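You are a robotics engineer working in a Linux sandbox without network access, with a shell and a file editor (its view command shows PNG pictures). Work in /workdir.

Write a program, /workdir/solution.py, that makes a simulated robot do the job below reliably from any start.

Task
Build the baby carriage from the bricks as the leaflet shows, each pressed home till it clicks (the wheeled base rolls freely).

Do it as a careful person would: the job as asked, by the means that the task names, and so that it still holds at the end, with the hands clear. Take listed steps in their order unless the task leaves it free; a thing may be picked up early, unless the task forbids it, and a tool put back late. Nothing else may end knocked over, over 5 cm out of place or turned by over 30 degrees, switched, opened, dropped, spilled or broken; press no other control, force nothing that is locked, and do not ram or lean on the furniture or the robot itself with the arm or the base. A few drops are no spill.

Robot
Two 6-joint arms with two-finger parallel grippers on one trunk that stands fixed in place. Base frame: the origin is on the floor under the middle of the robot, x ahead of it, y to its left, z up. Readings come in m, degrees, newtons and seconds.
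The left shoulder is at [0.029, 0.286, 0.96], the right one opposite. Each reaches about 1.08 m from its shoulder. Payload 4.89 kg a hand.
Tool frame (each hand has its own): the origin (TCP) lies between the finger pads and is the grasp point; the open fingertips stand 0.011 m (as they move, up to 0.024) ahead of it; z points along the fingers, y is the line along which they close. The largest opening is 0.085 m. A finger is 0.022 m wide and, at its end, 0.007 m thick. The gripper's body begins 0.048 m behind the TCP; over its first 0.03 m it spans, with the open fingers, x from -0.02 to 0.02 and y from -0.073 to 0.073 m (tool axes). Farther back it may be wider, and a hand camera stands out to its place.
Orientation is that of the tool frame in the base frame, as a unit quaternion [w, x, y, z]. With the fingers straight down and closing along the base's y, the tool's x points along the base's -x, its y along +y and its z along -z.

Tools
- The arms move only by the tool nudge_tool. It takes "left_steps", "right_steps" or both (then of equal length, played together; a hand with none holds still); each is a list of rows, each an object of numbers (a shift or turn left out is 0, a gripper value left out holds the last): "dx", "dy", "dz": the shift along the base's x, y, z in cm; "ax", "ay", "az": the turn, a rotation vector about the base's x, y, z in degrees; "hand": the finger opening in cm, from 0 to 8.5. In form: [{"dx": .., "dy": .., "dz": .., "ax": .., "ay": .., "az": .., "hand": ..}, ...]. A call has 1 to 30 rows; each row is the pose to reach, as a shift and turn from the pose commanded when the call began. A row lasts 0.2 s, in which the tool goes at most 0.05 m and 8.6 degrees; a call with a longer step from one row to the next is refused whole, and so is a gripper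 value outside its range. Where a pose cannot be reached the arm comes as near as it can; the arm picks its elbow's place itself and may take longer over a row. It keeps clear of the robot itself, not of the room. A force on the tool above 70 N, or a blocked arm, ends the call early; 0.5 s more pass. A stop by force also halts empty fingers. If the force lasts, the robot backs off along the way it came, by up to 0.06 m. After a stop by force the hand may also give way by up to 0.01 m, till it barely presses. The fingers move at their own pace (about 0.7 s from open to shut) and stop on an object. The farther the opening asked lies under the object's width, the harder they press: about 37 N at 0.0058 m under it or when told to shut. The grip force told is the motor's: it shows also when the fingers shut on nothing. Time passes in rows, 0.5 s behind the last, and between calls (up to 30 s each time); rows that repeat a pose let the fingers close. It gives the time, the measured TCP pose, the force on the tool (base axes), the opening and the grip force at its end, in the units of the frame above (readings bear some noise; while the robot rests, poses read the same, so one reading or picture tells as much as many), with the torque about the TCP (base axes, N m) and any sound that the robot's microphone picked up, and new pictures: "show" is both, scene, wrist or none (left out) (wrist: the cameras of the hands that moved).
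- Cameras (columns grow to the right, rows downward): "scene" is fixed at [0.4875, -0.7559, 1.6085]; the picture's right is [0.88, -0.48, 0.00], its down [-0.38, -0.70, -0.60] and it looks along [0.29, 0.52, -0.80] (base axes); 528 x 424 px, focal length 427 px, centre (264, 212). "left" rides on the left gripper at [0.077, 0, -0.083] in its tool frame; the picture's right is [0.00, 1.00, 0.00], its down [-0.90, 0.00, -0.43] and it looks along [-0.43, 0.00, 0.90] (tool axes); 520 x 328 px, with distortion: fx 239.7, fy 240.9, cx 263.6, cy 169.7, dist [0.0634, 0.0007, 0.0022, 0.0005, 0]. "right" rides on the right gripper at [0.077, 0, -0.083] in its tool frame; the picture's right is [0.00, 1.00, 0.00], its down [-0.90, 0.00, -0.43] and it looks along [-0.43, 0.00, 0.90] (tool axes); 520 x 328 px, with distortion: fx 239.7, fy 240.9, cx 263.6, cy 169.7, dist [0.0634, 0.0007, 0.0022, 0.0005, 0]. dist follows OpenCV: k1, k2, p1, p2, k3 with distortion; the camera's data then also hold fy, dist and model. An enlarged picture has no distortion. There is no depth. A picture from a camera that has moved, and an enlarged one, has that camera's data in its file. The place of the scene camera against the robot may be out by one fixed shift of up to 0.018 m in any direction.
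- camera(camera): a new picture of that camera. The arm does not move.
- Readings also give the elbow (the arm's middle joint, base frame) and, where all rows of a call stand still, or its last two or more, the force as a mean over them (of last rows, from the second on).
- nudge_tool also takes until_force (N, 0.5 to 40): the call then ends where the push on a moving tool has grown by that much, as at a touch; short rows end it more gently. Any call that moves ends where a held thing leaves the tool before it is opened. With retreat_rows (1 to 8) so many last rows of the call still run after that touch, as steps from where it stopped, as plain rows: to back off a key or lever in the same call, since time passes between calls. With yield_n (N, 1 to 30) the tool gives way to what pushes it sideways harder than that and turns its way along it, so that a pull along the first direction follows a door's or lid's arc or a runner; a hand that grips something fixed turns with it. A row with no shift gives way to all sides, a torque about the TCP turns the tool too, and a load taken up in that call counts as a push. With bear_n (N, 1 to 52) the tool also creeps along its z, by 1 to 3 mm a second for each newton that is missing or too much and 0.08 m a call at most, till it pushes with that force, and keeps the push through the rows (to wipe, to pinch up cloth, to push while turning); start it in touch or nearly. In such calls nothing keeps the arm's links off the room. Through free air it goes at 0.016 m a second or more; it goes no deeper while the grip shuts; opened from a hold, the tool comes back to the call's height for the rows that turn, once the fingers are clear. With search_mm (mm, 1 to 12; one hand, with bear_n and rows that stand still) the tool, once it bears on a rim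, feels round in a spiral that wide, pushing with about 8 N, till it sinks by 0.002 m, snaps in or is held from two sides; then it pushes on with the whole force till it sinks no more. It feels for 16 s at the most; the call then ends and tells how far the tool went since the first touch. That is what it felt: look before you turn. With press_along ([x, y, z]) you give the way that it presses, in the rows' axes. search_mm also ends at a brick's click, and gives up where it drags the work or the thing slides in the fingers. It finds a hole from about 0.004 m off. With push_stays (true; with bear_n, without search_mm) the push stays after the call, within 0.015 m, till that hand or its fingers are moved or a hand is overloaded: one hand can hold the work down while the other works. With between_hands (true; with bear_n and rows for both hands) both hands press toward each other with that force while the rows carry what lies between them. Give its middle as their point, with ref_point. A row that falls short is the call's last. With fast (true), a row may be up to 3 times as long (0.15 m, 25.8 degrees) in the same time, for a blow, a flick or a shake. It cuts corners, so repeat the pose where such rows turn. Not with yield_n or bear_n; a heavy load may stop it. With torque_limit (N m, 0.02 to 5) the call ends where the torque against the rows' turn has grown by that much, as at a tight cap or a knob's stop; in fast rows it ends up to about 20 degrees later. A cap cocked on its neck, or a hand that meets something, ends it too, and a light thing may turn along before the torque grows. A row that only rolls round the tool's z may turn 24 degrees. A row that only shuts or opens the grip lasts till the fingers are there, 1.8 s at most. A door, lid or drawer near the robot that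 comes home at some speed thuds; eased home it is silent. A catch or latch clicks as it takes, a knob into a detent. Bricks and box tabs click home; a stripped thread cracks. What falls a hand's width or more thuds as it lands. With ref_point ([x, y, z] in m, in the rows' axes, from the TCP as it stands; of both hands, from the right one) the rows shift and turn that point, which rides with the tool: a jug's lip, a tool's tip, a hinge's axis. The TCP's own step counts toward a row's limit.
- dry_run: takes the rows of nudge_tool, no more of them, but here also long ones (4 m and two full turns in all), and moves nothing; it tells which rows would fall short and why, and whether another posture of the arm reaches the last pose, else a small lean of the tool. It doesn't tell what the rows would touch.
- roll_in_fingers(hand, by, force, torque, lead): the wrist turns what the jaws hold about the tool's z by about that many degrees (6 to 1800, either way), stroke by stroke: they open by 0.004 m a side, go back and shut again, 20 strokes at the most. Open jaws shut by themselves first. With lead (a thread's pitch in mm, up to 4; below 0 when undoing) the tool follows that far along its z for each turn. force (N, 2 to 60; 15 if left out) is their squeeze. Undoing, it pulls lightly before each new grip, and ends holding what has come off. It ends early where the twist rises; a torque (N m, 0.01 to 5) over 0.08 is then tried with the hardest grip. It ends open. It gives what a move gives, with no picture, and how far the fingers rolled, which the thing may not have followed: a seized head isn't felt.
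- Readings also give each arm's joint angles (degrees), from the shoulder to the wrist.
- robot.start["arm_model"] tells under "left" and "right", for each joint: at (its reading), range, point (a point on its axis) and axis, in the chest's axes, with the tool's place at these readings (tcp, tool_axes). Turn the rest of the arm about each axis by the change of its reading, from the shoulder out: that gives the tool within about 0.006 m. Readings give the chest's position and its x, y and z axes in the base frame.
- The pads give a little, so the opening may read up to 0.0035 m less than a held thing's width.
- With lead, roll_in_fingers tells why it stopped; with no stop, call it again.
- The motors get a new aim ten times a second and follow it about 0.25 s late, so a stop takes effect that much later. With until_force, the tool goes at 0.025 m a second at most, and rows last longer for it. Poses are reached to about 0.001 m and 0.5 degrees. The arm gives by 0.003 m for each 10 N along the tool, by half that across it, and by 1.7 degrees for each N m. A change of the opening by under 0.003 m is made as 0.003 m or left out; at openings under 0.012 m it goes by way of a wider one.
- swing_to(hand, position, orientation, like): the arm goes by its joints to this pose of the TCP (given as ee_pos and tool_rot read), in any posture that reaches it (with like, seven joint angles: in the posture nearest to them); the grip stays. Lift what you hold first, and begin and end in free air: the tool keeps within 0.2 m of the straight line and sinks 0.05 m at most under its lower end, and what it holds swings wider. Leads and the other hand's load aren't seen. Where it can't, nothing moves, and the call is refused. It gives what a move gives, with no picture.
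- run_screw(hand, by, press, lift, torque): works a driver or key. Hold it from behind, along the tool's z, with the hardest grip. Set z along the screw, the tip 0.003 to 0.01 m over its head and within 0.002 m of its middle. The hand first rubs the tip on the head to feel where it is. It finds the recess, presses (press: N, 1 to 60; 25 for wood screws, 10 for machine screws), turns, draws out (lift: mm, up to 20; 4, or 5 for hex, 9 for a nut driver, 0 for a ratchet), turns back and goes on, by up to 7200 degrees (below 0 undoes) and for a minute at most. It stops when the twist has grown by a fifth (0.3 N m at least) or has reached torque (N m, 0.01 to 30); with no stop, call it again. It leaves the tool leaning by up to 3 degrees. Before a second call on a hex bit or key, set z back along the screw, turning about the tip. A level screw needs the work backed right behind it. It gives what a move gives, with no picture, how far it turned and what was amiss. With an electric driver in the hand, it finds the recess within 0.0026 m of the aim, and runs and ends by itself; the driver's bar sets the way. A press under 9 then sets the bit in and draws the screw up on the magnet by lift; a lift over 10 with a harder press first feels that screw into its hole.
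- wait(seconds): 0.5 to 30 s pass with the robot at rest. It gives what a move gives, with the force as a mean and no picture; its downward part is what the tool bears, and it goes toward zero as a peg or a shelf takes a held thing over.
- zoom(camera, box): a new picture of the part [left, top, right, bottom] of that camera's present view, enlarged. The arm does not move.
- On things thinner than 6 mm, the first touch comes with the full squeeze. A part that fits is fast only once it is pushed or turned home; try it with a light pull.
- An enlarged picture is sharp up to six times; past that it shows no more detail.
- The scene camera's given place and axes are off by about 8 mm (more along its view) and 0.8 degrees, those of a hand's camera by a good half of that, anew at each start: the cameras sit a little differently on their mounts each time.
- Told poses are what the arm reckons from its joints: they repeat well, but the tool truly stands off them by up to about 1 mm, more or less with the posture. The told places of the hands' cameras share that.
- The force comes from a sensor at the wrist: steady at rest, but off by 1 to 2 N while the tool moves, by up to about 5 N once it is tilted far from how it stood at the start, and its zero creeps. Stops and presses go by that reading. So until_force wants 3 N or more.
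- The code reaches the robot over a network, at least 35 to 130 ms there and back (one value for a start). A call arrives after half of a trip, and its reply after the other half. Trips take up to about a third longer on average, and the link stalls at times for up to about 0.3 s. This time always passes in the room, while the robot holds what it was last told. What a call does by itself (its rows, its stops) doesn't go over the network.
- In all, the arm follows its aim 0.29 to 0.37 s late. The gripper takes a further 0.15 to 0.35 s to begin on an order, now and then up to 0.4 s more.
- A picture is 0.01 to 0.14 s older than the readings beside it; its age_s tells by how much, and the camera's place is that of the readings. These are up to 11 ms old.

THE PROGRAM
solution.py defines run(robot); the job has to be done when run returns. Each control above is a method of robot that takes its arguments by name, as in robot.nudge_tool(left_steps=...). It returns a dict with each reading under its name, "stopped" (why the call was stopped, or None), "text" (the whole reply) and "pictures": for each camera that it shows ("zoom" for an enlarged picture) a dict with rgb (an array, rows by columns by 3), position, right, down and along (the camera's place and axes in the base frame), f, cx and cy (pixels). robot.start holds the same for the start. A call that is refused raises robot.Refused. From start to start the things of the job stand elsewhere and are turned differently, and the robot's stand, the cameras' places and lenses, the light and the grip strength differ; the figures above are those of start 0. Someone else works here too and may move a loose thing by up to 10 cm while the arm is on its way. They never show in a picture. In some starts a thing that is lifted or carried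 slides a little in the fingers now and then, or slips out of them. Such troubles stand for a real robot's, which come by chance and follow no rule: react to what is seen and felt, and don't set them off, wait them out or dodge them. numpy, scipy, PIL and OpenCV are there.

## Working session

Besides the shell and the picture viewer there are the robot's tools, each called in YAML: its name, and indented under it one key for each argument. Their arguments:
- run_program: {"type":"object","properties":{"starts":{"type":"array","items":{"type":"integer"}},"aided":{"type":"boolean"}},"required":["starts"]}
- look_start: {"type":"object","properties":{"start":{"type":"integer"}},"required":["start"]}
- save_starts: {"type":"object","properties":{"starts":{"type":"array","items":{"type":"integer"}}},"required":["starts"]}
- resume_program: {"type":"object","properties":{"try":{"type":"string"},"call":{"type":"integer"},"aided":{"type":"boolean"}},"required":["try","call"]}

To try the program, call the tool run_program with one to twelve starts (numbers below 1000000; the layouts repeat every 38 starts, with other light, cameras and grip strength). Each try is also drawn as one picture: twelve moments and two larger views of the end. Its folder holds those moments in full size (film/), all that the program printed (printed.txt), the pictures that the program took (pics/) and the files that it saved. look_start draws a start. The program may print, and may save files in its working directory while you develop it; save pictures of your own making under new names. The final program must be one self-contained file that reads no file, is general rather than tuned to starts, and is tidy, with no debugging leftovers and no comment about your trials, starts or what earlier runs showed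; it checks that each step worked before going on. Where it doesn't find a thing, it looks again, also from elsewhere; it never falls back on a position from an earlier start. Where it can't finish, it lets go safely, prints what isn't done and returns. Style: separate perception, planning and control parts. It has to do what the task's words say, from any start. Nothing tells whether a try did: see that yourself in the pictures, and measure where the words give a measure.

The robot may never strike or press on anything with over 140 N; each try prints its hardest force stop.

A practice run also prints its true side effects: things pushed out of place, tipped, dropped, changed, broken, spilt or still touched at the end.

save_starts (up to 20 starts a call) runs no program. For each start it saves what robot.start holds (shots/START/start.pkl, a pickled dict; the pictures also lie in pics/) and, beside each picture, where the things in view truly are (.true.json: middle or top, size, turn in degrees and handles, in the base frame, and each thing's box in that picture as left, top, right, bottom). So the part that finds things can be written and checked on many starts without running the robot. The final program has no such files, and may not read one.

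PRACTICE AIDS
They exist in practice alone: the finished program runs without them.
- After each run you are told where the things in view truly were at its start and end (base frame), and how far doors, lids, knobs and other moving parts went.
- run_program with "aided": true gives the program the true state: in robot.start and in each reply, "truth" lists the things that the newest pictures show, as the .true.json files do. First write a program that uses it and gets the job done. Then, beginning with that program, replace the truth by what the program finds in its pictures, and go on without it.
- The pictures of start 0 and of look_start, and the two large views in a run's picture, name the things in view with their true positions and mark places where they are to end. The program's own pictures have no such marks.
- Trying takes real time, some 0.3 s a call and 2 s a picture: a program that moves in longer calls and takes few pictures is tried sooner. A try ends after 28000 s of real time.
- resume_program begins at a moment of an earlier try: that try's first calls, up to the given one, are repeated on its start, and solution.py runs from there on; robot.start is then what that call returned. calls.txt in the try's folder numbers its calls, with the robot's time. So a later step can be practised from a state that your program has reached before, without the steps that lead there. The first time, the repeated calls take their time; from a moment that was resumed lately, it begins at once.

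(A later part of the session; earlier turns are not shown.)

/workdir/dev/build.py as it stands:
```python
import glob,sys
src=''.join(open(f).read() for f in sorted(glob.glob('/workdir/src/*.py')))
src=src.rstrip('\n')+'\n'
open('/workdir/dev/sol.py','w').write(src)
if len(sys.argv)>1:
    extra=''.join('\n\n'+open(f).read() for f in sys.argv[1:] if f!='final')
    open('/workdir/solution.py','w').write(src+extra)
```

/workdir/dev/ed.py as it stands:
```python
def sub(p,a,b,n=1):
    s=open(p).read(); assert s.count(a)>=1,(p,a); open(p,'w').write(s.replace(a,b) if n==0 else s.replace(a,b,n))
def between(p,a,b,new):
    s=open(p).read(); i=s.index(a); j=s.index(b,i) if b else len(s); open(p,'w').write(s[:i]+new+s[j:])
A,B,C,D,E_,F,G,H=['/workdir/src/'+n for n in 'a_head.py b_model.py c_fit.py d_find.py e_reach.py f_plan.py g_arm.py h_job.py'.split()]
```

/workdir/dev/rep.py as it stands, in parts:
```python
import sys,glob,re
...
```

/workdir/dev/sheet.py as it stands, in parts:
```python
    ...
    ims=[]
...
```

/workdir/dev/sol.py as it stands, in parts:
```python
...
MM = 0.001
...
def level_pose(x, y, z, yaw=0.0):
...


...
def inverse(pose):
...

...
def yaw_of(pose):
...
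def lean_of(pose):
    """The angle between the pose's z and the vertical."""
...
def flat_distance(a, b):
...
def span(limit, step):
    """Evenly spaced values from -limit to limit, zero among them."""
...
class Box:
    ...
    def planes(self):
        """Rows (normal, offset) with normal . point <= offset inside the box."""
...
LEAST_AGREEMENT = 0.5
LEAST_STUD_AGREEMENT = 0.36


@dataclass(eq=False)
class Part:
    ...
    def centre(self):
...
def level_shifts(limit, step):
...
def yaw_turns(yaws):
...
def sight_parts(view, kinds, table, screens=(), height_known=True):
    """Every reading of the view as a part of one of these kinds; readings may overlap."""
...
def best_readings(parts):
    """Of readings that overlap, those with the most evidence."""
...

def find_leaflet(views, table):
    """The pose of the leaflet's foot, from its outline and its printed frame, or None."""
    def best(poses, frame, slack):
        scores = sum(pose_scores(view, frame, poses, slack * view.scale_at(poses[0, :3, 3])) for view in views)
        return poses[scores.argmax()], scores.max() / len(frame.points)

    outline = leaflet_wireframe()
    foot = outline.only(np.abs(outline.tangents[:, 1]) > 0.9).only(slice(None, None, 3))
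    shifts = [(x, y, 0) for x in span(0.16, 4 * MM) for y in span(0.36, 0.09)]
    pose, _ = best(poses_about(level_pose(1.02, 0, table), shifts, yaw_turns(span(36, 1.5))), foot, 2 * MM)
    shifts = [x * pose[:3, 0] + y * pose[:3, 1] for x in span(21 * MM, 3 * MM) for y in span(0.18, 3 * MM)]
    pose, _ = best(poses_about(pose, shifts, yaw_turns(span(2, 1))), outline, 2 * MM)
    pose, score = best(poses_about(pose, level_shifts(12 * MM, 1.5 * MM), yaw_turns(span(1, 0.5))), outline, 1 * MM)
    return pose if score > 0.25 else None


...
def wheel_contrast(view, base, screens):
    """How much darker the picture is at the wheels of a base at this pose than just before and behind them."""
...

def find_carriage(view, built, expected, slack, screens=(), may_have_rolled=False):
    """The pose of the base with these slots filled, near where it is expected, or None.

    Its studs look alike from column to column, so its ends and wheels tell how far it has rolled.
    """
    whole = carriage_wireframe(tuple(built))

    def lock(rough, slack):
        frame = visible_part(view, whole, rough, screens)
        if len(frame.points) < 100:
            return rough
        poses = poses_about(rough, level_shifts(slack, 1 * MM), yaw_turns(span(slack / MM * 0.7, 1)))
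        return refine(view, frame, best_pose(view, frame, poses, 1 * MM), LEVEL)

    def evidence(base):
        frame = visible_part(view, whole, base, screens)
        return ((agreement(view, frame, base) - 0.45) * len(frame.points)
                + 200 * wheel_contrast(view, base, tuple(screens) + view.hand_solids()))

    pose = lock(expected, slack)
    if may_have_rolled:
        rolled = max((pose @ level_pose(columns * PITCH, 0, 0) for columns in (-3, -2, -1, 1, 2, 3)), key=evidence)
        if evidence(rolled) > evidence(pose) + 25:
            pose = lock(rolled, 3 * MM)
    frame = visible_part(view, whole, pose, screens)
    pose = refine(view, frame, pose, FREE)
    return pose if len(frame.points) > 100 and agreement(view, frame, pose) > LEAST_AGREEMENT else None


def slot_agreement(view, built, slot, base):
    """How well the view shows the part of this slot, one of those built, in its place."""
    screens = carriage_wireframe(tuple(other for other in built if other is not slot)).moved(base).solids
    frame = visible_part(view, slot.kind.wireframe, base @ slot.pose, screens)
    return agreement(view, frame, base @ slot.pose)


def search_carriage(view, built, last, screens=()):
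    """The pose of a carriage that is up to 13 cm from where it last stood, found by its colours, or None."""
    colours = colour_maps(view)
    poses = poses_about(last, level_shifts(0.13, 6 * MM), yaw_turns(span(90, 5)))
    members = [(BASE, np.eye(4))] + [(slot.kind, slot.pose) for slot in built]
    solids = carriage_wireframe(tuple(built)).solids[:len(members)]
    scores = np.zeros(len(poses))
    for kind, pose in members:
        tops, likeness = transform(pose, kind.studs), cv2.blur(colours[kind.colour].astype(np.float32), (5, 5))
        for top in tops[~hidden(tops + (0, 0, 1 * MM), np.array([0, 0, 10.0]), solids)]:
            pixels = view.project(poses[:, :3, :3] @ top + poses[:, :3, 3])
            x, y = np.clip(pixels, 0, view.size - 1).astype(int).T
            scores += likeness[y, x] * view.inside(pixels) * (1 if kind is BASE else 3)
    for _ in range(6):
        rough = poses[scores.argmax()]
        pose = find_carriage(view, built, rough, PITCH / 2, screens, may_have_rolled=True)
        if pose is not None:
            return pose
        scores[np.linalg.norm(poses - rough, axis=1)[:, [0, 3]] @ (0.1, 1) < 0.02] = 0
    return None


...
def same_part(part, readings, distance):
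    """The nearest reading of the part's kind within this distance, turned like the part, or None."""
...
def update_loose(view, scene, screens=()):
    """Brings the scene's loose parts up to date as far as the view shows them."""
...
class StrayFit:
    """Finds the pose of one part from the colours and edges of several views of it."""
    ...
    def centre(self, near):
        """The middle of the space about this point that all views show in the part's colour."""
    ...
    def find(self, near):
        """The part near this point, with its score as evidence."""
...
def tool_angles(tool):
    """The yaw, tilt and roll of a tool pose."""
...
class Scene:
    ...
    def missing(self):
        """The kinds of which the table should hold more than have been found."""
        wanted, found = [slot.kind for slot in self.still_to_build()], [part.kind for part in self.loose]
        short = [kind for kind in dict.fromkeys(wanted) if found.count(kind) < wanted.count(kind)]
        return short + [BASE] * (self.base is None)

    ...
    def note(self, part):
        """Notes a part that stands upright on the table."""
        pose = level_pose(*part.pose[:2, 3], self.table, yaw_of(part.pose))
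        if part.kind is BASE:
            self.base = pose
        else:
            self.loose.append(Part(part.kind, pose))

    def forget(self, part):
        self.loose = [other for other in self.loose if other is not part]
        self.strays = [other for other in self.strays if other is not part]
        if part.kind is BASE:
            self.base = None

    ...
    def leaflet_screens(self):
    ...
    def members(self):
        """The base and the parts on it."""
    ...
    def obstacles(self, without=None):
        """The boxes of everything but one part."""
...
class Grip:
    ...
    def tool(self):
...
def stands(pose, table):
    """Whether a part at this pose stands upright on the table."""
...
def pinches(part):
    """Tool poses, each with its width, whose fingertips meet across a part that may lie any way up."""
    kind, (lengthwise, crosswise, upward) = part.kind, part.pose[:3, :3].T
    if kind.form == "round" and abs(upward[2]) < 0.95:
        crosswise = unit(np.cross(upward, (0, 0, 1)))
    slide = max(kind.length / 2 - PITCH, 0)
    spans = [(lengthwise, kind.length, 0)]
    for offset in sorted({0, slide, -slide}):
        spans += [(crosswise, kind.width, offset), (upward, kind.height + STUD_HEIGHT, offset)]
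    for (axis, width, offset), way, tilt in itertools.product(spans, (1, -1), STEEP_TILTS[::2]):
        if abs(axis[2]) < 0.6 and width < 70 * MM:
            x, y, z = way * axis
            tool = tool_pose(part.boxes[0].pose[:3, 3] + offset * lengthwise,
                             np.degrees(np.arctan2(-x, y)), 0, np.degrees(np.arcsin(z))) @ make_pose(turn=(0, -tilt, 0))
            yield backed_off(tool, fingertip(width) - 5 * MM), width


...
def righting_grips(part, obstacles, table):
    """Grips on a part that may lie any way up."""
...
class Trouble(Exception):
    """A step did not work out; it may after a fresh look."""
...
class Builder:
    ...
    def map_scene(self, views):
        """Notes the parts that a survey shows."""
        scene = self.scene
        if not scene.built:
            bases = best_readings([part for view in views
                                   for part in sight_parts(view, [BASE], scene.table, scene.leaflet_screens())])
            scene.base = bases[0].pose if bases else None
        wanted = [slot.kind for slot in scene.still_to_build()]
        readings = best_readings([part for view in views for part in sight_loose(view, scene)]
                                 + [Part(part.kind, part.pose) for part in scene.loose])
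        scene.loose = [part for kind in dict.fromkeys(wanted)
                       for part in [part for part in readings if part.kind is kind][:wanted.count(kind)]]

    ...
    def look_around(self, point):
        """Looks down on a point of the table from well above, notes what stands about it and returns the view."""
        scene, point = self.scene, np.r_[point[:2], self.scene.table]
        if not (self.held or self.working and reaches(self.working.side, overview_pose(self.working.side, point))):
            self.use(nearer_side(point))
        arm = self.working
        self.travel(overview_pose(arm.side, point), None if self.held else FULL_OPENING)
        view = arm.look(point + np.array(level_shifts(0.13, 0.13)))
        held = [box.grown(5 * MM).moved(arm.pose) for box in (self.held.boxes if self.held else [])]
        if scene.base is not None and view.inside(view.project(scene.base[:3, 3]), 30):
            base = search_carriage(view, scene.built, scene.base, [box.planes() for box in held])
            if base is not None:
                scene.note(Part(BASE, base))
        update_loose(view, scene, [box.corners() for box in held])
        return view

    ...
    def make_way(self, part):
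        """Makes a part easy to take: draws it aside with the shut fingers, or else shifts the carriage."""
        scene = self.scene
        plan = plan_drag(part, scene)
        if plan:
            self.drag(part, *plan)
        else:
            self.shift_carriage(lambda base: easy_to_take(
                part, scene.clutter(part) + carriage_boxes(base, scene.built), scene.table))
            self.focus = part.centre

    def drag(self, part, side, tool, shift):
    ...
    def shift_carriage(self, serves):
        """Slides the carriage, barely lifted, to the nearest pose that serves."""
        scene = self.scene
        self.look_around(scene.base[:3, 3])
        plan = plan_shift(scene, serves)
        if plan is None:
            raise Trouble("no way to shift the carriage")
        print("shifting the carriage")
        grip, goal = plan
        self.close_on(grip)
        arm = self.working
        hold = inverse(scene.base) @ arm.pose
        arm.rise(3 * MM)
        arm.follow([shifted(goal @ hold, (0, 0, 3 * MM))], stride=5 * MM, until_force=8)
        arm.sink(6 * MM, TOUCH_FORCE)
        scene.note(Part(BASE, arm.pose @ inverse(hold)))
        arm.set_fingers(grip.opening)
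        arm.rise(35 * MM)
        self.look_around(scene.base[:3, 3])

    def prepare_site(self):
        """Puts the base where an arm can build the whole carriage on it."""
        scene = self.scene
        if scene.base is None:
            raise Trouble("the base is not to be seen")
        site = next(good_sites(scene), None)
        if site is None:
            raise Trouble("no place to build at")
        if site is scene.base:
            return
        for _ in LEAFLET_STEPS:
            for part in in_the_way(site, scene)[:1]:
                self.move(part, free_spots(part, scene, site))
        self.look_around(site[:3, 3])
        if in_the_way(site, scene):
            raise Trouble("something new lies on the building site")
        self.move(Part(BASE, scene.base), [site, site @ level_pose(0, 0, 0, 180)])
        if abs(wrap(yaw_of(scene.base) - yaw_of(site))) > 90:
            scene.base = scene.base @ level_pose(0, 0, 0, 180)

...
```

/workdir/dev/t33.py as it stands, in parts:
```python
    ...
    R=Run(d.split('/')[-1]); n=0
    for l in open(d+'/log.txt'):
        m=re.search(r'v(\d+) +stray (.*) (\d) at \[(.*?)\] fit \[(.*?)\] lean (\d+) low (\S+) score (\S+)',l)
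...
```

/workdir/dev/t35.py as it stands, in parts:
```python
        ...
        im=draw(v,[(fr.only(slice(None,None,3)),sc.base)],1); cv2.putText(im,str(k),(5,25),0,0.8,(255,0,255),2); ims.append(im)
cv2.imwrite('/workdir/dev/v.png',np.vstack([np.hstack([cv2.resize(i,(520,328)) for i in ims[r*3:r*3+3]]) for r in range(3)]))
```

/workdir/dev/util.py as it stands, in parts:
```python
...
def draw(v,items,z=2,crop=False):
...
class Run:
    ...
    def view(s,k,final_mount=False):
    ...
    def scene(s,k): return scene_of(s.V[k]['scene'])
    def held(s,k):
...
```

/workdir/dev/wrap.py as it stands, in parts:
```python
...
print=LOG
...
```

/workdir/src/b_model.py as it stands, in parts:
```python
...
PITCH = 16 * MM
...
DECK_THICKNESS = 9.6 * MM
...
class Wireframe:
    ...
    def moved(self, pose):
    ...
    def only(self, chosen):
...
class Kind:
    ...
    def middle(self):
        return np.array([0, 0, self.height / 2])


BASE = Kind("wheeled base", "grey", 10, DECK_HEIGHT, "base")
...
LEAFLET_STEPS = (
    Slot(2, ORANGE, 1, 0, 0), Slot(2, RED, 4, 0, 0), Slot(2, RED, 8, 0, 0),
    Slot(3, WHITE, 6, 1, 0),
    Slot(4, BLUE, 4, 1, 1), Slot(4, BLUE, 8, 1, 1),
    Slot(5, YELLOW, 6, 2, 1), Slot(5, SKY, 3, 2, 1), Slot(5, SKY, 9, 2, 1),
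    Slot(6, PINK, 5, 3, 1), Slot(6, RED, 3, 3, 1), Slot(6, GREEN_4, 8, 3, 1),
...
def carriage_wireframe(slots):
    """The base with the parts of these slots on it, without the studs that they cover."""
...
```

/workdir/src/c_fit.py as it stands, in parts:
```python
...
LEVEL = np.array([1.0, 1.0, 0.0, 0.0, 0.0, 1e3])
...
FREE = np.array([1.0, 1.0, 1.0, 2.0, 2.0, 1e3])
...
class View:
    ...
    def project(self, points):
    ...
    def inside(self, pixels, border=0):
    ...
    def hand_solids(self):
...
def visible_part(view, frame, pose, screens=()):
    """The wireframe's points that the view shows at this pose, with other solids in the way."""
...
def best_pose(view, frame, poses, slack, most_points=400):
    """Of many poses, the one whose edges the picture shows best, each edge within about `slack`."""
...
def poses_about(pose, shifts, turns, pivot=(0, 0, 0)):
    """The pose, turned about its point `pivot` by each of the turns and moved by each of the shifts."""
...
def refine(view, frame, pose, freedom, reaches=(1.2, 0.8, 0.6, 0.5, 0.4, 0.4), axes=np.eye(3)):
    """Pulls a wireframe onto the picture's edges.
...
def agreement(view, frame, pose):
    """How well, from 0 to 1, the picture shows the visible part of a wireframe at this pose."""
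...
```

```bash
cd /workdir; python3 dev/rep.py 024_start80 024_start81 024_start83 024_start84 024_start85 | cut -c1-170; python3 dev/rep.py 024_start82 | head -50 | cut -c1-170
```

```text
== 024_start80 ok 0 fail 0
    104.4 #59 v26 moving the wheeled base
    120.6 #68 v27 DROP [ 733.07 -205.87  813.8 ] [-6.03  0.09  0.35] over white 2x6 plate
    125.1 #71 v27 trouble: the wheeled base slipped out of the fingers
    126.4 #73 v28 looking for: white 2x6 plate, wheeled base
    144.8 #83 v33    stray white 2x6 plate 5 at [ 818.49 -200.32  750.1 ] fit [ 784.19 -200.71  790.17] lean 81 low 2.5 score -0.12
    170.3 #94 v38    stray wheeled base 5 at [ 725.83 -204.34  750.1 ] fit [ 734.27 -205.35  781.85] lean 179 low 20.7 score 0.27
    170.3 #94 v38 Traceback (most recent call last):
       2584, in run
       2614, in main
       2476, in persist
       2469, in recover
       2104, in take_stock
       2230, in stand_up
       2243, in make_way
       2263, in shift_carriage
   TypeError: 'NoneType' object is not subscriptable
    200.1 #95 v38 built 0 cpu 63 mem 323
== 024_start81 ok 2 fail 0
    114.8 #57 v25 moving the light blue 2x2 brick
    148.3 #74 v28 moving the wheeled base
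    172.4 #84 v29 DROP [ 742.3  -144.81  813.1 ] [121.58  -0.32   0.17] over orange round brick
    177.2 #87 v29 trouble: the wheeled base slipped out of the fingers
    181.2 #89 v30 looking for: orange round brick, red 2x2 brick, wheeled base
    200.1 #99 v35    stray orange round brick 5 at [ 700.4 -181.7  749.8] fit [ 702.19 -179.8   756.89] lean 152 low -1.3 score -0.11
    225.3 #110 v40    stray red 2x2 brick 5 at [ 700.29 -181.71  749.8 ] fit [ 701.95 -183.76  758.18] lean 87 low -0.9 score -0.11
    251.4 #121 v45    stray red 2x2 brick 5 at [ 744.41 -218.22  749.8 ] fit [ 701.3  -179.7   750.05] lean 1 low 0.3 score -0.09
    276.7 #132 v50    stray wheeled base 5 at [ 739.11 -156.48  749.8 ] fit [ 737.83 -158.64  765.9 ] lean 8 low 20.6 score 0.43
    276.7 #132 v50 standing up the wheeled base
    276.7 #132 v50    grip right [-46.68   0.     1.22] w 64 area 204
    294.6 #138 v50 trouble: the fingers did not close on the wheeled base
    297.2 #140 v51 looking for: orange round brick, red 2x2 brick, wheeled base
    316.2 #150 v56    stray orange round brick 5 at [ 700.19 -181.73  749.8 ] fit [ 701.27 -179.92  749.83] lean 2 low -0.0 score 0.05
    341.3 #161 v61    stray red 2x2 brick 5 at [ 700.19 -180.36  749.8 ] fit [ 698.49 -181.17  757.31] lean 85 low -0.0 score -0.10
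    367.1 #172 v66    stray red 2x2 brick 5 at [ 745.78 -219.25  749.8 ] fit [ 695.63 -178.86  762.46] lean 83 low 3.0 score -0.12
    392.6 #183 v71    stray wheeled base 5 at [ 738.91 -155.57  749.8 ] fit [ 738.23 -159.31  765.87] lean 8 low 20.7 score 0.44
    392.6 #183 v71 standing up the wheeled base
    392.6 #183 v71    grip left [-46.68   0.     1.31] w 64 area 203
    428.7 #198 v73 looking for: orange round brick
    477.2 #219 v86 moving the wheeled base
    566.8 #273 v96 missing []
    571.5 #274 v96 built 2 cpu 117 mem 323
== 024_start83 ok 2 fail 0
    111.5 #59 v26 moving the wheeled base
    135.7 #69 v27 DROP [ 780.6  -100.84  814.1 ] [-66.82   0.16   0.33] over white 2x6 plate
    140.2 #72 v27 trouble: the wheeled base slipped out of the fingers
    142.1 #74 v28 looking for: white 2x6 plate, wheeled base
    165.1 #85 v33    stray white 2x6 plate 5 at [ 764.35 -106.42  749.6 ] fit [ 819.22 -149.02  771.65] lean 1 low 27.9 score 0.04
    190.4 #96 v38    stray wheeled base 5 at [764.16 -99.06 749.6 ] fit [ 768.9  -105.93  758.61] lean 1 low 24.4 score 0.49
    190.4 #96 v38 standing up the wheeled base
    190.4 #96 v38    grip left [-54.54   0.     0.83] w 64 area 189
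    230.6 #113 v41 moving the wheeled base
    316.4 #171 v52 missing []
    321.1 #172 v52 built 2 cpu 65 mem 322
== 024_start84 ok 0 fail 0
    101.2 #57 v25 moving the pink 2x2 plate
    129.1 #73 v28 moving the wheeled base
    134.4 #75 v29 trouble: the wheeled base is not where it was
    138.2 #77 v30 looking for: wheeled base
    155.9 #87 v35    stray wheeled base 5 at [857.39 -89.67 749.95] fit [864.88 -85.7  779.29] lean 178 low 17.9 score 0.24
    155.9 #87 v35 Traceback (most recent call last):
       2584, in run
       2614, in main
       2476, in persist
       2469, in recover
       2104, in take_stock
       2230, in stand_up
       2243, in make_way
       2263, in shift_carriage
   TypeError: 'NoneType' object is not subscriptable
    177.1 #88 v35 built 0 cpu 57 mem 322
== 024_start85 ok 2 fail 0
    102.3 #57 v25 moving the blue 2x4 brick
    134.9 #74 v28 moving the wheeled base
    156.1 #84 v29 DROP [772.47 115.59 813.8 ] [98.87  0.07  0.09] over pink 2x2 plate
    160.7 #87 v29 trouble: the wheeled base slipped out of the fingers
    163.5 #89 v30 looking for: pink 2x2 plate, wheeled base
    186.8 #100 v35    stray wheeled base 5 at [783.45 113.04 750.45] fit [777.5  111.42 768.  ] lean 15 low 25.4 score 0.50
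    186.8 #100 v35 standing up the wheeled base
    186.8 #100 v35    grip left [-83.8    0.   -14.76] w 64 area 189
    204.5 #106 v35 trouble: the fingers did not close on the wheeled base
    207.4 #108 v36 looking for: pink 2x2 plate, wheeled base
    225.2 #118 v41    stray wheeled base 5 at [783.32 114.62 750.45] fit [777.75 111.53 767.75] lean 13 low 26.0 score 0.49
    225.2 #118 v41 standing up the wheeled base
    225.2 #118 v41    grip left [-83.6    0.   -13.26] w 64 area 189
    242.7 #124 v41 trouble: the fingers did not close on the wheeled base
    261.8 #145 v54 looking for: pink 2x2 plate, wheeled base
    303.3 #156 v59    stray wheeled base 5 at [741.57 690.41 750.45] fit [789.   729.42 763.99] lean 175 low 0.2 score -0.06
    329.9 #168 v64    stray wheeled base 5 at [790.17  93.72 750.45] fit [778.92  95.41 767.69] lean 14 low 24.6 score 0.29
    329.9 #168 v64 standing up the wheeled base
    329.9 #168 v64    grip left [-83.51   0.   -14.3 ] w 64 area 192
    362.9 #183 v66 looking for: pink 2x2 plate
    380.0 #193 v71    stray pink 2x2 plate 5 at [778.16 133.86 750.45] fit [787.1  124.17 744.59] lean 3 low 0.0 score 0.06
    400.1 #212 v83 looking for: pink 2x2 plate
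    440.7 #223 v88    stray pink 2x2 plate 5 at [779.64 130.55 750.45] fit [782.09 124.58 755.67] lean 66 low -0.5 score 0.06
    461.9 #242 v100 looking for: pink 2x2 plate
    499.8 #253 v105    stray pink 2x2 plate 5 at [778.42 129.94 750.45] fit [782.02 123.83 754.49] lean 67 low -1.8 score 0.04
    518.5 #272 v117 looking for: pink 2x2 plate
    557.2 #283 v122    stray pink 2x2 plate 5 at [780.39 131.07 750.45] fit [784.33 125.75 754.75] lean 66 low -1.8 score 0.03
    568.4 #285 v123 moving the wheeled base
    649.2 #339 v133 missing ['pink 2x2 plate']
    654.2 #340 v133 built 2 cpu 173 mem 350
== 024_start82 ok 0 fail 0
    108.0 #57 v25 moving the yellow 2x4 brick
    133.4 #71 v27 moving the green 2x3 brick
    162.7 #88 v30 moving the wheeled base
    184.8 #98 v31 DROP [ 769.  -224.3  813.9] [-30.5   -0.04   0.11] over white 2x6 plate
    189.6 #101 v31 trouble: the wheeled base slipped out of the fingers
    191.5 #103 v32 looking for: white 2x6 plate, wheeled base
    209.3 #113 v37    stray white 2x6 plate 5 at [626.07 -86.82 749.5 ] fit [581.53 -63.62 758.55] lean 68 low 1.3 score -0.15
    236.3 #124 v42    stray wheeled base 5 at [ 755.74 -208.69  749.5 ] fit [ 764.24 -214.19  779.96] lean 178 low 17.8 score 0.26
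    236.3 #124 v42 standing up the wheeled base
    236.3 #124 v42    grip right [160.13 -59.96  -3.39] w 64 area 59
    253.5 #130 v42    put [ 835.41 -172.89  808.07] lean 59 [70.88 60.   -0.  ]
    274.4 #138 v43 looking for: white 2x6 plate, wheeled base
    292.2 #148 v48    stray white 2x6 plate 5 at [ 741.03 -201.7   749.5 ] fit [ 731.07 -206.77  743.13] lean 1 low -0.2 score 0.15
    292.2 #148 v48 looking for: wheeled base
    318.4 #159 v53    stray wheeled base 5 at [ 809.06 -166.52  749.5 ] fit [ 838.27 -148.51  764.03] lean 177 low 0.4 score 0.10
    350.1 #171 v58    stray wheeled base 5 at [926.87  54.36 749.5 ] fit [937.34  43.09 766.19] lean 177 low 1.7 score -0.20
    371.6 #190 v70 looking for: wheeled base
    409.4 #200 v75    stray wheeled base 5 at [ 795.94 -171.81  749.5 ] fit [ 832.04 -169.73  761.67] lean 179 low 1.1 score 0.01
    434.9 #211 v80    stray wheeled base 5 at [905.25 639.53 749.5 ] fit [928.45 676.48 764.4 ] lean 177 low 2.5 score -0.05
    461.8 #223 v85    stray wheeled base 5 at [ 845.6  -135.29  749.5 ] fit [ 842.06 -148.94  763.65] lean 173 low 0.3 score 0.11
    488.0 #243 v97 looking for: wheeled base
    526.0 #253 v102    stray wheeled base 5 at [ 799.53 -186.05  749.5 ] fit [ 831.86 -169.57  761.04] lean 178 low -0.2 score -0.01
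    551.8 #264 v107    stray wheeled base 5 at [ 851.69 -129.3   749.5 ] fit [ 840.08 -147.87  761.69] lean 178 low 0.8 score 0.11
    578.4 #275 v112    stray wheeled base 5 at [547.2  157.37 749.5 ] fit [537.72 188.65 800.42] lean 136 low 2.2 score -0.18
    599.9 #294 v124 looking for: wheeled base
    640.7 #305 v129    stray wheeled base 5 at [850.91 632.6  749.5 ] fit [898.41 679.82 770.87] lean 162 low -0.8 score -0.09
    669.6 #318 v134    stray wheeled base 5 at [ 737.39 -748.29  749.5 ] fit [ 758.06 -768.42  808.48] lean 130 low 1.9 score -0.14
    693.7 #329 v139    stray wheeled base 5 at [854.86 701.53 749.5 ] fit [887.24 692.14 774.26] lean 165 low 0.1 score -0.11
    693.7 #329 v139 trouble: the base is not to be seen
    705.7 #332 v140 looking for: wheeled base
    728.7 #343 v145    stray wheeled base 5 at [ 813.09 -161.45  749.5 ] fit [ 838.04 -148.21  763.06] lean 176 low 0.4 score 0.10
    753.3 #363 v157 looking for: wheeled base
    791.3 #373 v162    stray wheeled base 5 at [ 795.2  -172.69  749.5 ] fit [ 834.52 -162.25  761.52] lean 177 low -0.3 score 0.02
    816.6 #384 v167    stray wheeled base 5 at [ 845.44 -135.74  749.5 ] fit [ 840.09 -148.11  762.11] lean 179 low 1.2 score 0.11
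    841.6 #395 v172    stray wheeled base 5 at [905.95 640.29 749.5 ] fit [931.09 675.14 764.69] lean 176 low 0.8 score -0.06
    866.0 #415 v184 looking for: wheeled base
    906.5 #425 v189    stray wheeled base 5 at [ 799.61 -186.22  749.5 ] fit [ 831.59 -170.77  761.34] lean 177 low -0.1 score -0.00
    932.4 #436 v194    stray wheeled base 5 at [ 852.06 -128.98  749.5 ] fit [ 839.67 -148.34  761.84] lean 179 low 1.1 score 0.11
    958.2 #447 v199    stray wheeled base 5 at [874.01 626.87 749.5 ] fit [938.71 687.9  763.03] lean 176 low -0.5 score -0.09
    980.9 #467 v211 looking for: wheeled base
   1019.8 #477 v216    stray wheeled base 5 at [ 835.26 -157.14  749.5 ] fit [ 842.09 -149.65  764.27] lean 172 low -0.2 score 0.12
   1046.7 #489 v221    stray wheeled base 5 at [ 739.11 -739.47  749.5 ] fit [ 734.49 -802.1   817.12] lean 132 low 4.5 score -0.09
   1070.0 #500 v226    stray wheeled base 5 at [715.47 626.05 749.5 ] fit [768.68 662.56 773.04] lean 174 low 7.0 score -0.05
   1070.0 #500 v226 trouble: the base is not to be seen
   1099.5 #522 v239 looking for: wheeled base
   1137.8 #533 v244    stray wheeled base 5 at [744.78 656.46 749.5 ] fit [783.01 685.13 766.98] lean 168 low 0.9 score -0.11
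   1164.6 #545 v249    stray wheeled base 5 at [ 796.32 -172.05  749.5 ] fit [ 840.42 -149.03  764.95] lean 174 low 1.0 score 0.10
   1189.3 #556 v254    stray wheeled base 5 at [ 845.74 -135.08  749.5 ] fit [ 841.98 -148.59  763.35] lean 173 low 0.3 score 0.11
   1213.0 #576 v266 looking for: wheeled base
```

```bash
cd /workdir; python3 dev/build.py dev/wrap.py; cat > dev/t36.py <<'E'
from util import *
ims=[]
for name,ks in (('024_start84',(29,30,31)),('024_start80',(28,34)),('024_start85',(30,31,128)),('024_start81',(30,))):
    R=Run(name)
    for k in ks:
        v=R.view(k); sc=R.scene(k)
        ps=sight_parts(v,[BASE],sc.table)
        print(name,k,[(p.centre*1000,round(yaw_of(p.pose),1),round(p.evidence)) for p in ps], None if sc.base is None else (sc.base[:3,3]*1000,yaw_of(sc.base)))
        im=v.rgb[...,::-1].copy(); cv2.putText(im,name[-2:]+' '+str(k),(5,25),0,0.8,(255,0,255),2); ims.append(im)
cv2.imwrite('/workdir/dev/v.png',np.vstack([np.hstack([cv2.resize(i,(520,328)) for i in ims[r*3:r*3+3]]) for r in range(3)]))
E
python3 dev/t36.py
```

```text
024_start84 29 [(array([865.129, -85.815, 755.95 ]), np.float64(18.4), 776), (array([849.949, -90.848, 755.95 ]), np.float64(18.4), 512), (array([880.374, -80.76 , 755.95 ]), np.float64(18.3), 538)] (array([859.929, -71.513, 739.95 ]), np.float64(18.258245083696725))
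024_start84 30 [(array([864.761, -85.654, 755.95 ]), np.float64(18.5), 780), (array([849.637, -90.665, 755.95 ]), np.float64(18.5), 538), (array([880.035, -80.544, 755.95 ]), np.float64(18.4), 522)] None
024_start84 31 [(array([864.807, -85.424, 755.95 ]), np.float64(18.3), 810), (array([849.519, -90.481, 755.95 ]), np.float64(18.3), 577), (array([880.012, -80.375, 755.95 ]), np.float64(18.3), 607)] None
024_start80 28 [(array([ 734.418, -204.965,  756.1  ]), np.float64(176.5), 768), (array([ 750.62, -205.97,  756.1 ]), np.float64(176.5), 517), (array([ 718.549, -203.993,  756.1  ]), np.float64(176.5), 555)] None
024_start80 34 [(array([ 733.712, -206.472,  756.1  ]), np.float64(176.6), 554), (array([ 749.878, -207.425,  756.1  ]), np.float64(176.5), 417), (array([ 716.872, -205.297,  756.1  ]), np.float64(176.8), 408)] None
024_start85 30 [] None
024_start85 31 [] None
024_start85 128 [(array([768.362,  26.254, 756.45 ]), np.float64(120.3), 233)] (array([759.785,  39.617, 740.45 ]), np.float64(120.2680274185092))
024_start81 30 [] None
```

View /workdir/dev/v.png

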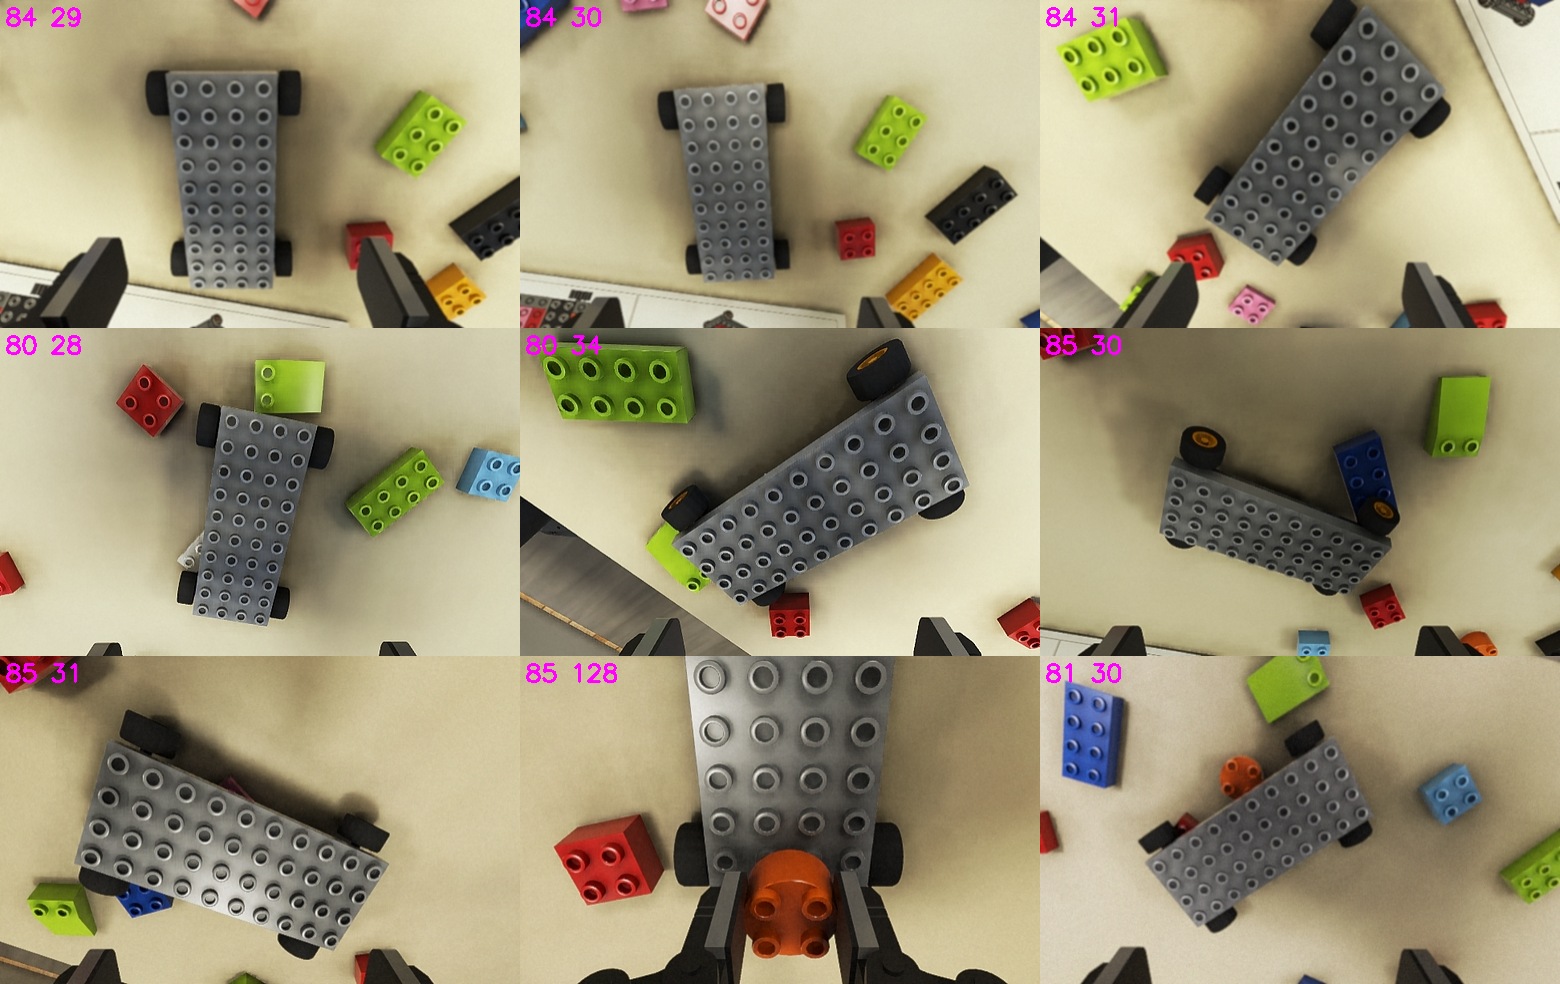

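```bash
cd /workdir; cat > dev/t37.py <<'E'
from util import *
R=Run('024_start84'); sc=R.scene(28); ims=[]
for k in range(12):
    v=R.view(k,True); ps=sight_parts(v,[BASE],sc.table,sc.leaflet_screens())
    print(k,[(p.centre[:2]*1000,round(yaw_of(p.pose),1),round(p.evidence)) for p in ps])
    if ps:
        b=max(ps,key=lambda p:p.evidence); ims.append(draw(v,[(visible_part(v,BASE.wireframe,b.pose).only(slice(None,None,3)),b.pose)],1))
cv2.imwrite('/workdir/dev/v.png',np.hstack(ims))
E
python3 dev/t37.py; awk '$1>276 && $1<296' runs/024_start81/moves.txt | cut -c1-200;  awk '$1>186 && $1<243' runs/024_start85/moves.txt | grep -v " 8.5 \]" | cut -c1-200
```

```text
0 []
1 []
2 []
3 []
4 []
5 []
6 []
7 []
8 []
9 [(array([864.754, -85.573]), np.float64(18.4), 598), (array([849.471, -90.622]), np.float64(18.3), 374), (array([879.831, -80.528]), np.float64(18.4), 335)]
10 []
11 [(array([864.82 , -85.001]), np.float64(18.4), 592), (array([849.625, -90.058]), np.float64(18.4), 509), (array([879.998, -79.956]), np.float64(18.4), 473)]
 276.7 #131 r 10 [ 0.68  0.29  0.    0.    0.   65.    8.5 ]  [0.7452, -0.1604, 0.8691] F [-0.6, -0.3, 0.1] w 0.0847 0.0 
 283.3 #133 r 1 [0.   0.   0.   0.   0.   0.   7.75]  [0.7453, -0.1605, 0.8693] F [-0.5, -0.5, 0.1] w 0.0779 0.1 
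 288.6 #134 r 22 [   2.77   -3.52   -3.51  -11.61    5.59 -150.51]  [0.7729, -0.1957, 0.8336] F [0.0, 0.4, 0.1] w 0.0779 0.0 
 290.5 #135 r 6 [  0.76  -0.96  -0.96   1.4    2.24 -41.19]  [0.7805, -0.2051, 0.8244] F [-0.5, 0.7, 0.1] w 0.0779 0.1 
 292.6 #136 r 2 [ 0.05  0.05 -3.5  -0.    0.   -0.  ] {'until_force': 6.0} [0.781, -0.2056, 0.8015] F [-0.4, 0.4, 2.2] w 0.0779 0.2 ['stopped in row 2 (right hand): the force on the tool changed by as
 293.6 #137 r 1 [0.   0.   0.   0.   0.   0.   7.75]  [0.7809, -0.2057, 0.8015] F [-0.4, 0.7, 2.0] w 0.0779 0.5 
 294.6 #138 r 1 [-0.04 -0.04  2.83  0.    0.    0.  ]  [0.7801, -0.2054, 0.829] F [-0.5, 0.5, -0.6] w 0.0779 0.1 
 193.4 #101 l 1 [0.   0.   0.   0.   0.   0.   7.75]  [0.7877, 0.1072, 0.8697] F [0.5, 0.4, -0.7] w 0.0772 0.0 
 198.5 #102 l 22 [  -0.28    5.06   -3.97  -18.8    -2.37 -151.26]  [0.7845, 0.1581, 0.8297] F [0.4, -0.8, 0.9] w 0.0772 0.1 
 200.8 #103 l 8 [ -0.1    1.84  -1.44   0.5    5.25 -54.91]  [0.7836, 0.1762, 0.8155] F [0.9, -0.8, 0.7] w 0.0772 0.1 
 202.8 #104 l 2 [-0.89 -0.1  -3.38  0.    0.    0.  ] {'until_force': 6.0} [0.7769, 0.1754, 0.7927] F [2.1, 0.0, 2.4] w 0.0776 0.5 ['stopped in row 2 (left hand): the force on the tool changed by as m
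 203.7 #105 l 1 [0.   0.   0.   0.   0.   0.   7.75]  [0.7769, 0.1753, 0.7927] F [2.0, -0.3, 2.1] w 0.0776 0.7 
 204.5 #106 l 1 [ 0.74  0.08  2.83  0.    0.   -0.  ]  [0.7844, 0.177, 0.8205] F [0.8, -0.2, 0.4] w 0.0772 0.1 
 231.7 #119 l 1 [0.   0.   0.   0.   0.   0.   7.75]  [0.7869, 0.1089, 0.87] F [1.0, 0.1, -0.2] w 0.0772 0.1 
 236.8 #120 l 22 [  -0.36    4.94   -3.96  -17.76   -1.33 -151.16]  [0.7838, 0.1581, 0.8303] F [0.6, -0.7, 0.7] w 0.0772 0.2 
 239.1 #121 l 8 [ -0.13   1.8   -1.44   0.72   4.9  -54.88]  [0.782, 0.1758, 0.8156] F [1.0, -0.8, 0.6] w 0.0772 0.1 
 241.0 #122 l 2 [-0.8  -0.09 -3.41  0.   -0.   -0.  ] {'until_force': 6.0} [0.7768, 0.1757, 0.7935] F [1.5, -0.4, 2.6] w 0.0776 1.2 ['stopped in row 2 (left hand): the force on the tool changed by as 
 241.9 #123 l 1 [0.   0.   0.   0.   0.   0.   7.75]  [0.7768, 0.1757, 0.7936] F [1.4, -0.4, 2.3] w 0.0776 0.5 
 242.7 #124 l 1 [ 0.64  0.07  2.75  0.    0.   -0.  ]  [0.7834, 0.1766, 0.8207] F [0.9, -0.4, 0.3] w 0.0772 0.1 
```

View /workdir/dev/v.png

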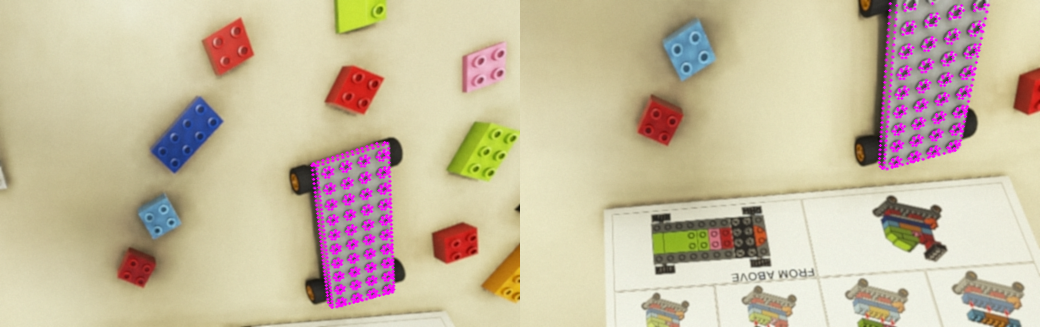

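```bash
cd /workdir; cat > dev/t38.py <<'E'
from util import *
R=Run('024_start84'); sc=R.scene(28); v=R.view(28)
b=search_carriage(v,sc.built,sc.base); print('before',sc.base[:2,3]*1000,'after',None if b is None else b[:2,3]*1000)
E
python3 dev/t38.py
python3 - <<'E'
import sys; sys.path.insert(0,'dev')
from ed import *
S='/workdir/src/d_stray.py'
between(D,'def find_carriage(','def slot_agreement(','''def find_carriage(view, built, expected, slack, screens=(), may_have_moved=False):
    """The pose of the base with these slots filled, near where it is expected, or None.

    Its studs look alike in every row and column, so its outline and wheels tell how far it has moved.
    """
    whole = carriage_wireframe(tuple(built))

    def lock(rough, slack):
        frame = visible_part(view, whole, rough, screens)
        if len(frame.points) < 100:
            return rough
        poses = poses_about(rough, level_shifts(slack, 1 * MM), yaw_turns(span(slack / MM * 0.7, 1)))
        return refine(view, frame, best_pose(view, frame, poses, 1 * MM), LEVEL)

    def evidence(base):
        frame = visible_part(view, whole, base, screens)
        return ((agreement(view, frame, base) - 0.45) * len(frame.points)
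                + 200 * wheel_contrast(view, base, tuple(screens) + view.hand_solids()))

    pose = lock(expected, slack)
    for _ in range(4 * may_have_moved):
        rival = max((pose @ level_pose(columns * PITCH, rows * PITCH, 0) for columns, rows in GRID_STEPS), key=evidence)
        if evidence(rival) < evidence(pose) + 25:
            break
        pose = lock(rival, 3 * MM)
    frame = visible_part(view, whole, pose, screens)
    pose = refine(view, frame, pose, FREE)
    return pose if len(frame.points) > 100 and agreement(view, frame, pose) > LEAST_AGREEMENT else None


''')
sub(D,'may_have_rolled=True','may_have_moved=True')
sub(H,'may_have_rolled=','may_have_moved=')
sub(D,'''LEAST_STUD_AGREEMENT = 0.36
''','''LEAST_STUD_AGREEMENT = 0.36
GRID_STEPS = [(columns, rows) for columns in range(-3, 4) for rows in range(-2, 3)
              if 0 < abs(columns) + 1.5 * abs(rows) <= 3]
''')
sub(D,'''def find_leaflet(''','''def find_base(views, table, screens=()):
    """The pose of the bare base, wherever these views show it, or None."""
    readings = [(part.evidence, part.pose, view) for view in views for part in sight_parts(view, [BASE], table, screens)]
    if not readings:
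        return None
    _, pose, view = max(readings, key=lambda reading: reading[0])
    return find_carriage(view, (), pose, 2 * MM, may_have_moved=True)


def find_leaflet(''')
sub(B,'''        return np.array([0, 0, self.height / 2])''','''        return np.array([0, 0, self.height - (DECK_THICKNESS if self.form == "base" else self.height) / 2])''')
sub(F,'''        return short + [BASE] * (self.base is None)''','''        return [BASE] if self.base is None else short''')
sub(F,'''        """The kinds of which the table should hold more than have been found."""''','''        """The kinds of which the table should hold more than have been found; the base comes before all."""''')
sub(F,"slide = max(kind.length / 2 - PITCH, 0)","slide = np.clip(kind.length / 2 - PITCH, 0, 30 * MM)")
sub(H,'''        if not scene.built:
            bases = best_readings([part for view in views
                                   for part in sight_parts(view, [BASE], scene.table, scene.leaflet_screens())])
            scene.base = bases[0].pose if bases else None
''','''        if not scene.built:
            scene.note_base(find_base(views, scene.table, scene.leaflet_screens()))
''')
sub(H,'''        if scene.base is not None and view.inside(view.project(scene.base[:3, 3]), 30):
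            base = search_carriage(view, scene.built, scene.base, [box.planes() for box in held])
            if base is not None:
                scene.note(Part(BASE, base))
''','''        if scene.base is None:
            scene.note_base(find_base([view], scene.table, scene.leaflet_screens()))
        elif view.inside(view.project(scene.base[:3, 3]), 30):
            scene.note_base(search_carriage(view, scene.built, scene.base, [box.planes() for box in held]))
''')
sub(H,'''        if part.kind is BASE:
            seen = same_part(part, best_readings(sight_parts(view, [BASE], scene.table))[:1], 12 * MM)
            scene.base = seen and seen.pose
        update_loose(view, scene)
        if part.kind is not BASE:
            seen = same_part(part, scene.loose, 12 * MM)
''','''        if part.kind is BASE:
            scene.forget(part)
            scene.note_base(find_base([view], scene.table))
        update_loose(view, scene)
        seen = same_part(part, scene.loose + scene.members()[:1], 12 * MM)
''')
sub(H,'scene.note(Part(BASE, base))','scene.note_base(base)',0)
sub(H,'scene.note(Part(BASE, arm.pose @ inverse(hold)))','scene.note_base(arm.pose @ inverse(hold))')
sub(F,'''    def forget(self, part):''','''    def note_base(self, pose):
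        """Notes where the base has been seen, if it has."""
        if pose is not None:
            self.note(Part(BASE, pose))

    def forget(self, part):''')
sub(H,'''            self.drag(part, *plan)
        else:
''','''            self.drag(part, *plan)
        elif part.kind is BASE:
            raise Trouble("no way to get at the base")
        else:
''')
E
python3 dev/build.py dev/wrap.py; python3 dev/t38.py
cat > dev/t39.py <<'E'
# find_carriage from wrong grid offsets, on logged approach views
from util import *
import collections
rng=np.random.default_rng(int(sys.argv[2])); res=collections.Counter(); T=0;n=0
for d in sorted(glob.glob(f'/workdir/runs/{sys.argv[1]}*')):
    R=Run(d.split('/')[-1])
    for k in range(1,len(R.V)-1):
        h=R.held(k)
        if not h or R.held(k-1) or h.kind is BASE: continue
        sc=R.scene(k); nx=R.scene(k+1)
        if sc.base is None or nx.base is None or not R.held(k+1) or len(sc.built)>=17 or LEAFLET_STEPS[len(sc.built)].kind is not h.kind: continue
        v=R.view(k)
        if flat_distance(v.tool,nx.base)>0.13 or v.tool[2,3]<0.81: continue
        true=R.scene(k+2).base; scr=h.kind.wireframe.moved(v.tool@R.held(k+1).pose).solids
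        for j in range(3):
            off=(0,0,0) if j==0 else (rng.uniform(-.08,.08),rng.uniform(-.04,.04),rng.uniform(-4,4))
            t=time.time(); b=find_carriage(v,sc.built,true@level_pose(off[0],off[1],0,off[2]),PITCH/2,scr,True); T+=time.time()-t;n+=1
            r='none' if b is None else 'ok' if flat_distance(b,true)<.005 else 'WRONG'
            res[j>0,r]+=1
            if r=='WRONG' or (j==0 and r!='ok'): print(d[-2:],k,len(sc.built),r,np.array(off),None if b is None else (inverse(true)@b)[:2,3]/PITCH,flush=True)
print(res,T/n)
E
timeout 550 python3 dev/t39.py 019 0
```

```text
before [864.944 -85.334] after [859.929 -71.513]
before [864.944 -85.334] after [864.085 -86.115]
39 32 0 WRONG [-0.077  0.025  3.302] [-4.996  0.016]
39 47 3 WRONG [-0.06   0.014  1.178] [-4.008 -0.013]
42 30 0 WRONG [-0.068 -0.     1.953] [-4.003  0.001]
42 77 10 WRONG [-0.062 -0.007 -3.998] [-4.012 -0.004]
53 57 3 WRONG [-0.06  -0.034  0.274] [-3.986  0.001]
55 126 10 WRONG [-0.077 -0.01  -1.326] [-3.981 -0.007]
62 38 0 WRONG [-0.08   0.011 -1.592] [-5.001 -0.008]
66 32 0 WRONG [-0.073  0.037  0.181] [-4.002  0.007]
```

```bash
cd /workdir; python3 - <<'E'
import sys; sys.path.insert(0,'dev')
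from ed import *
sub(D,'''GRID_STEPS = [(columns, rows) for columns in range(-3, 4) for rows in range(-2, 3)
              if 0 < abs(columns) + 1.5 * abs(rows) <= 3]
''','''GRID_STEPS = [(columns, rows) for columns in range(-6, 7) for rows in range(-2, 3)
              if abs(columns) <= 1 or rows == 0]
''')
E
python3 dev/build.py dev/wrap.py; nproc; (timeout 500 python3 dev/t39.py 019_start[34] 0 > /tmp/a.txt & timeout 500 python3 dev/t39.py 021_start7[2-5] 1 > /tmp/b.txt; wait); cat /tmp/a.txt /tmp/b.txt
```

```text
2
Counter({(True, 'ok'): 80, (False, 'ok'): 77, (True, 'none'): 74}) 1.5747222518508053Traceback (most recent call last):
  File "/workdir/dev/t39.py", line 6, in <module>
    R=Run(d.split('/')[-1])
  File "/workdir/dev/util.py", line 40, in __init__
    s.dir=glob.glob(f'/workdir/runs/{name}*')[0]; s.D=pickle.load(open(s.dir+'/data.pkl','rb')); s.V=s.D['views']
                                                                  ~~~~^^^^^^^^^^^^^^^^^^^^^^^^
FileNotFoundError: [Errno 2] No such file or directory: '/workdir/runs/021_start73/data.pkl'
```

```bash
cd /workdir; cat > dev/t40.py <<'E'
from util import *
import re
for name,most in (('024_start80',1),('024_start84',1),('024_start82',1),('024_start81',1),('024_start85',1)):
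    R=Run(name); n=0
    for l in open(R.dir+'/log.txt'):
        m=re.search(r'v(\d+) +stray (wheeled base) (\d) at \[(.*?)\] fit \[(.*?)\] lean (\d+) low (\S+) score (\S+)',l)
        if not m: continue
        n+=1
        if n>most: break
        k2=int(m[1])+1; k1=k2-int(m[3]); spot=np.array(m[4].split(),float)/1000; t=time.time()
        sc=R.scene(k1); f=StrayFit([R.view(k) for k in range(k1,k2)],BASE,sc).find(spot)
        b=find_base([R.view(k1-1)],sc.table)
        print(name[-2:],k1,'old',m[6],m[8],'new %.1f %.2f'%(lean_of(f.pose),f.evidence),f.pose[:3,3]*1000,'stands',stands(f.pose,sc.table),'t %.0f'%(time.time()-t),'find_base',None if b is None else (b[:3,3]*1000,round(lean_of(b),1)),flush=True)
        g=sorted(righting_grips(f,sc.obstacles(),sc.table),key=righting_cost); print('   grips',len(g),g and (tool_angles(g[0].tool),g[0].hold[:3,3]*1000))
E
timeout 550 python3 dev/t40.py
```

```text
80 34 old 179 0.27 new 0.3 0.51 [ 734.131 -205.136  743.174] stands False t 7 find_base (array([ 734.336, -205.714,  743.795]), np.float64(0.1))
   grips 19 (array([-3.422,  0.   ,  0.243]), array([-29.956,   0.   ,  31.017]))
84 31 old 178 0.24 new 1.0 0.46 [864.833 -84.893 740.483] stands True t 6 find_base (array([863.911, -85.444, 741.749]), np.float64(0.9))
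   grips 11 (array([18.261,  0.   ,  0.888]), array([-29.924,  -0.   ,  31.016]))
82 38 old 178 0.26 new 1.8 0.47 [ 763.78  -213.041  741.402] stands True t 5 find_base None
   grips 32 (array([-16.502,  -0.   ,   1.378]), array([29.586, -0.   , 39.013]))
81 46 old 8 0.43 new 8.1 0.43 [ 739.205 -160.893  749.947] stands False t 6 find_base None
   grips 35 (array([-47.061,   0.   ,  -0.039]), array([-31.817,   0.   ,  30.888]))
85 31 old 15 0.50 new 13.9 0.50 [773.987 110.729 752.237] stands False t 5 find_base None
   grips 20 (array([-83.706,   0.   , -13.942]), array([29.947,  0.   , 31.017]))
```

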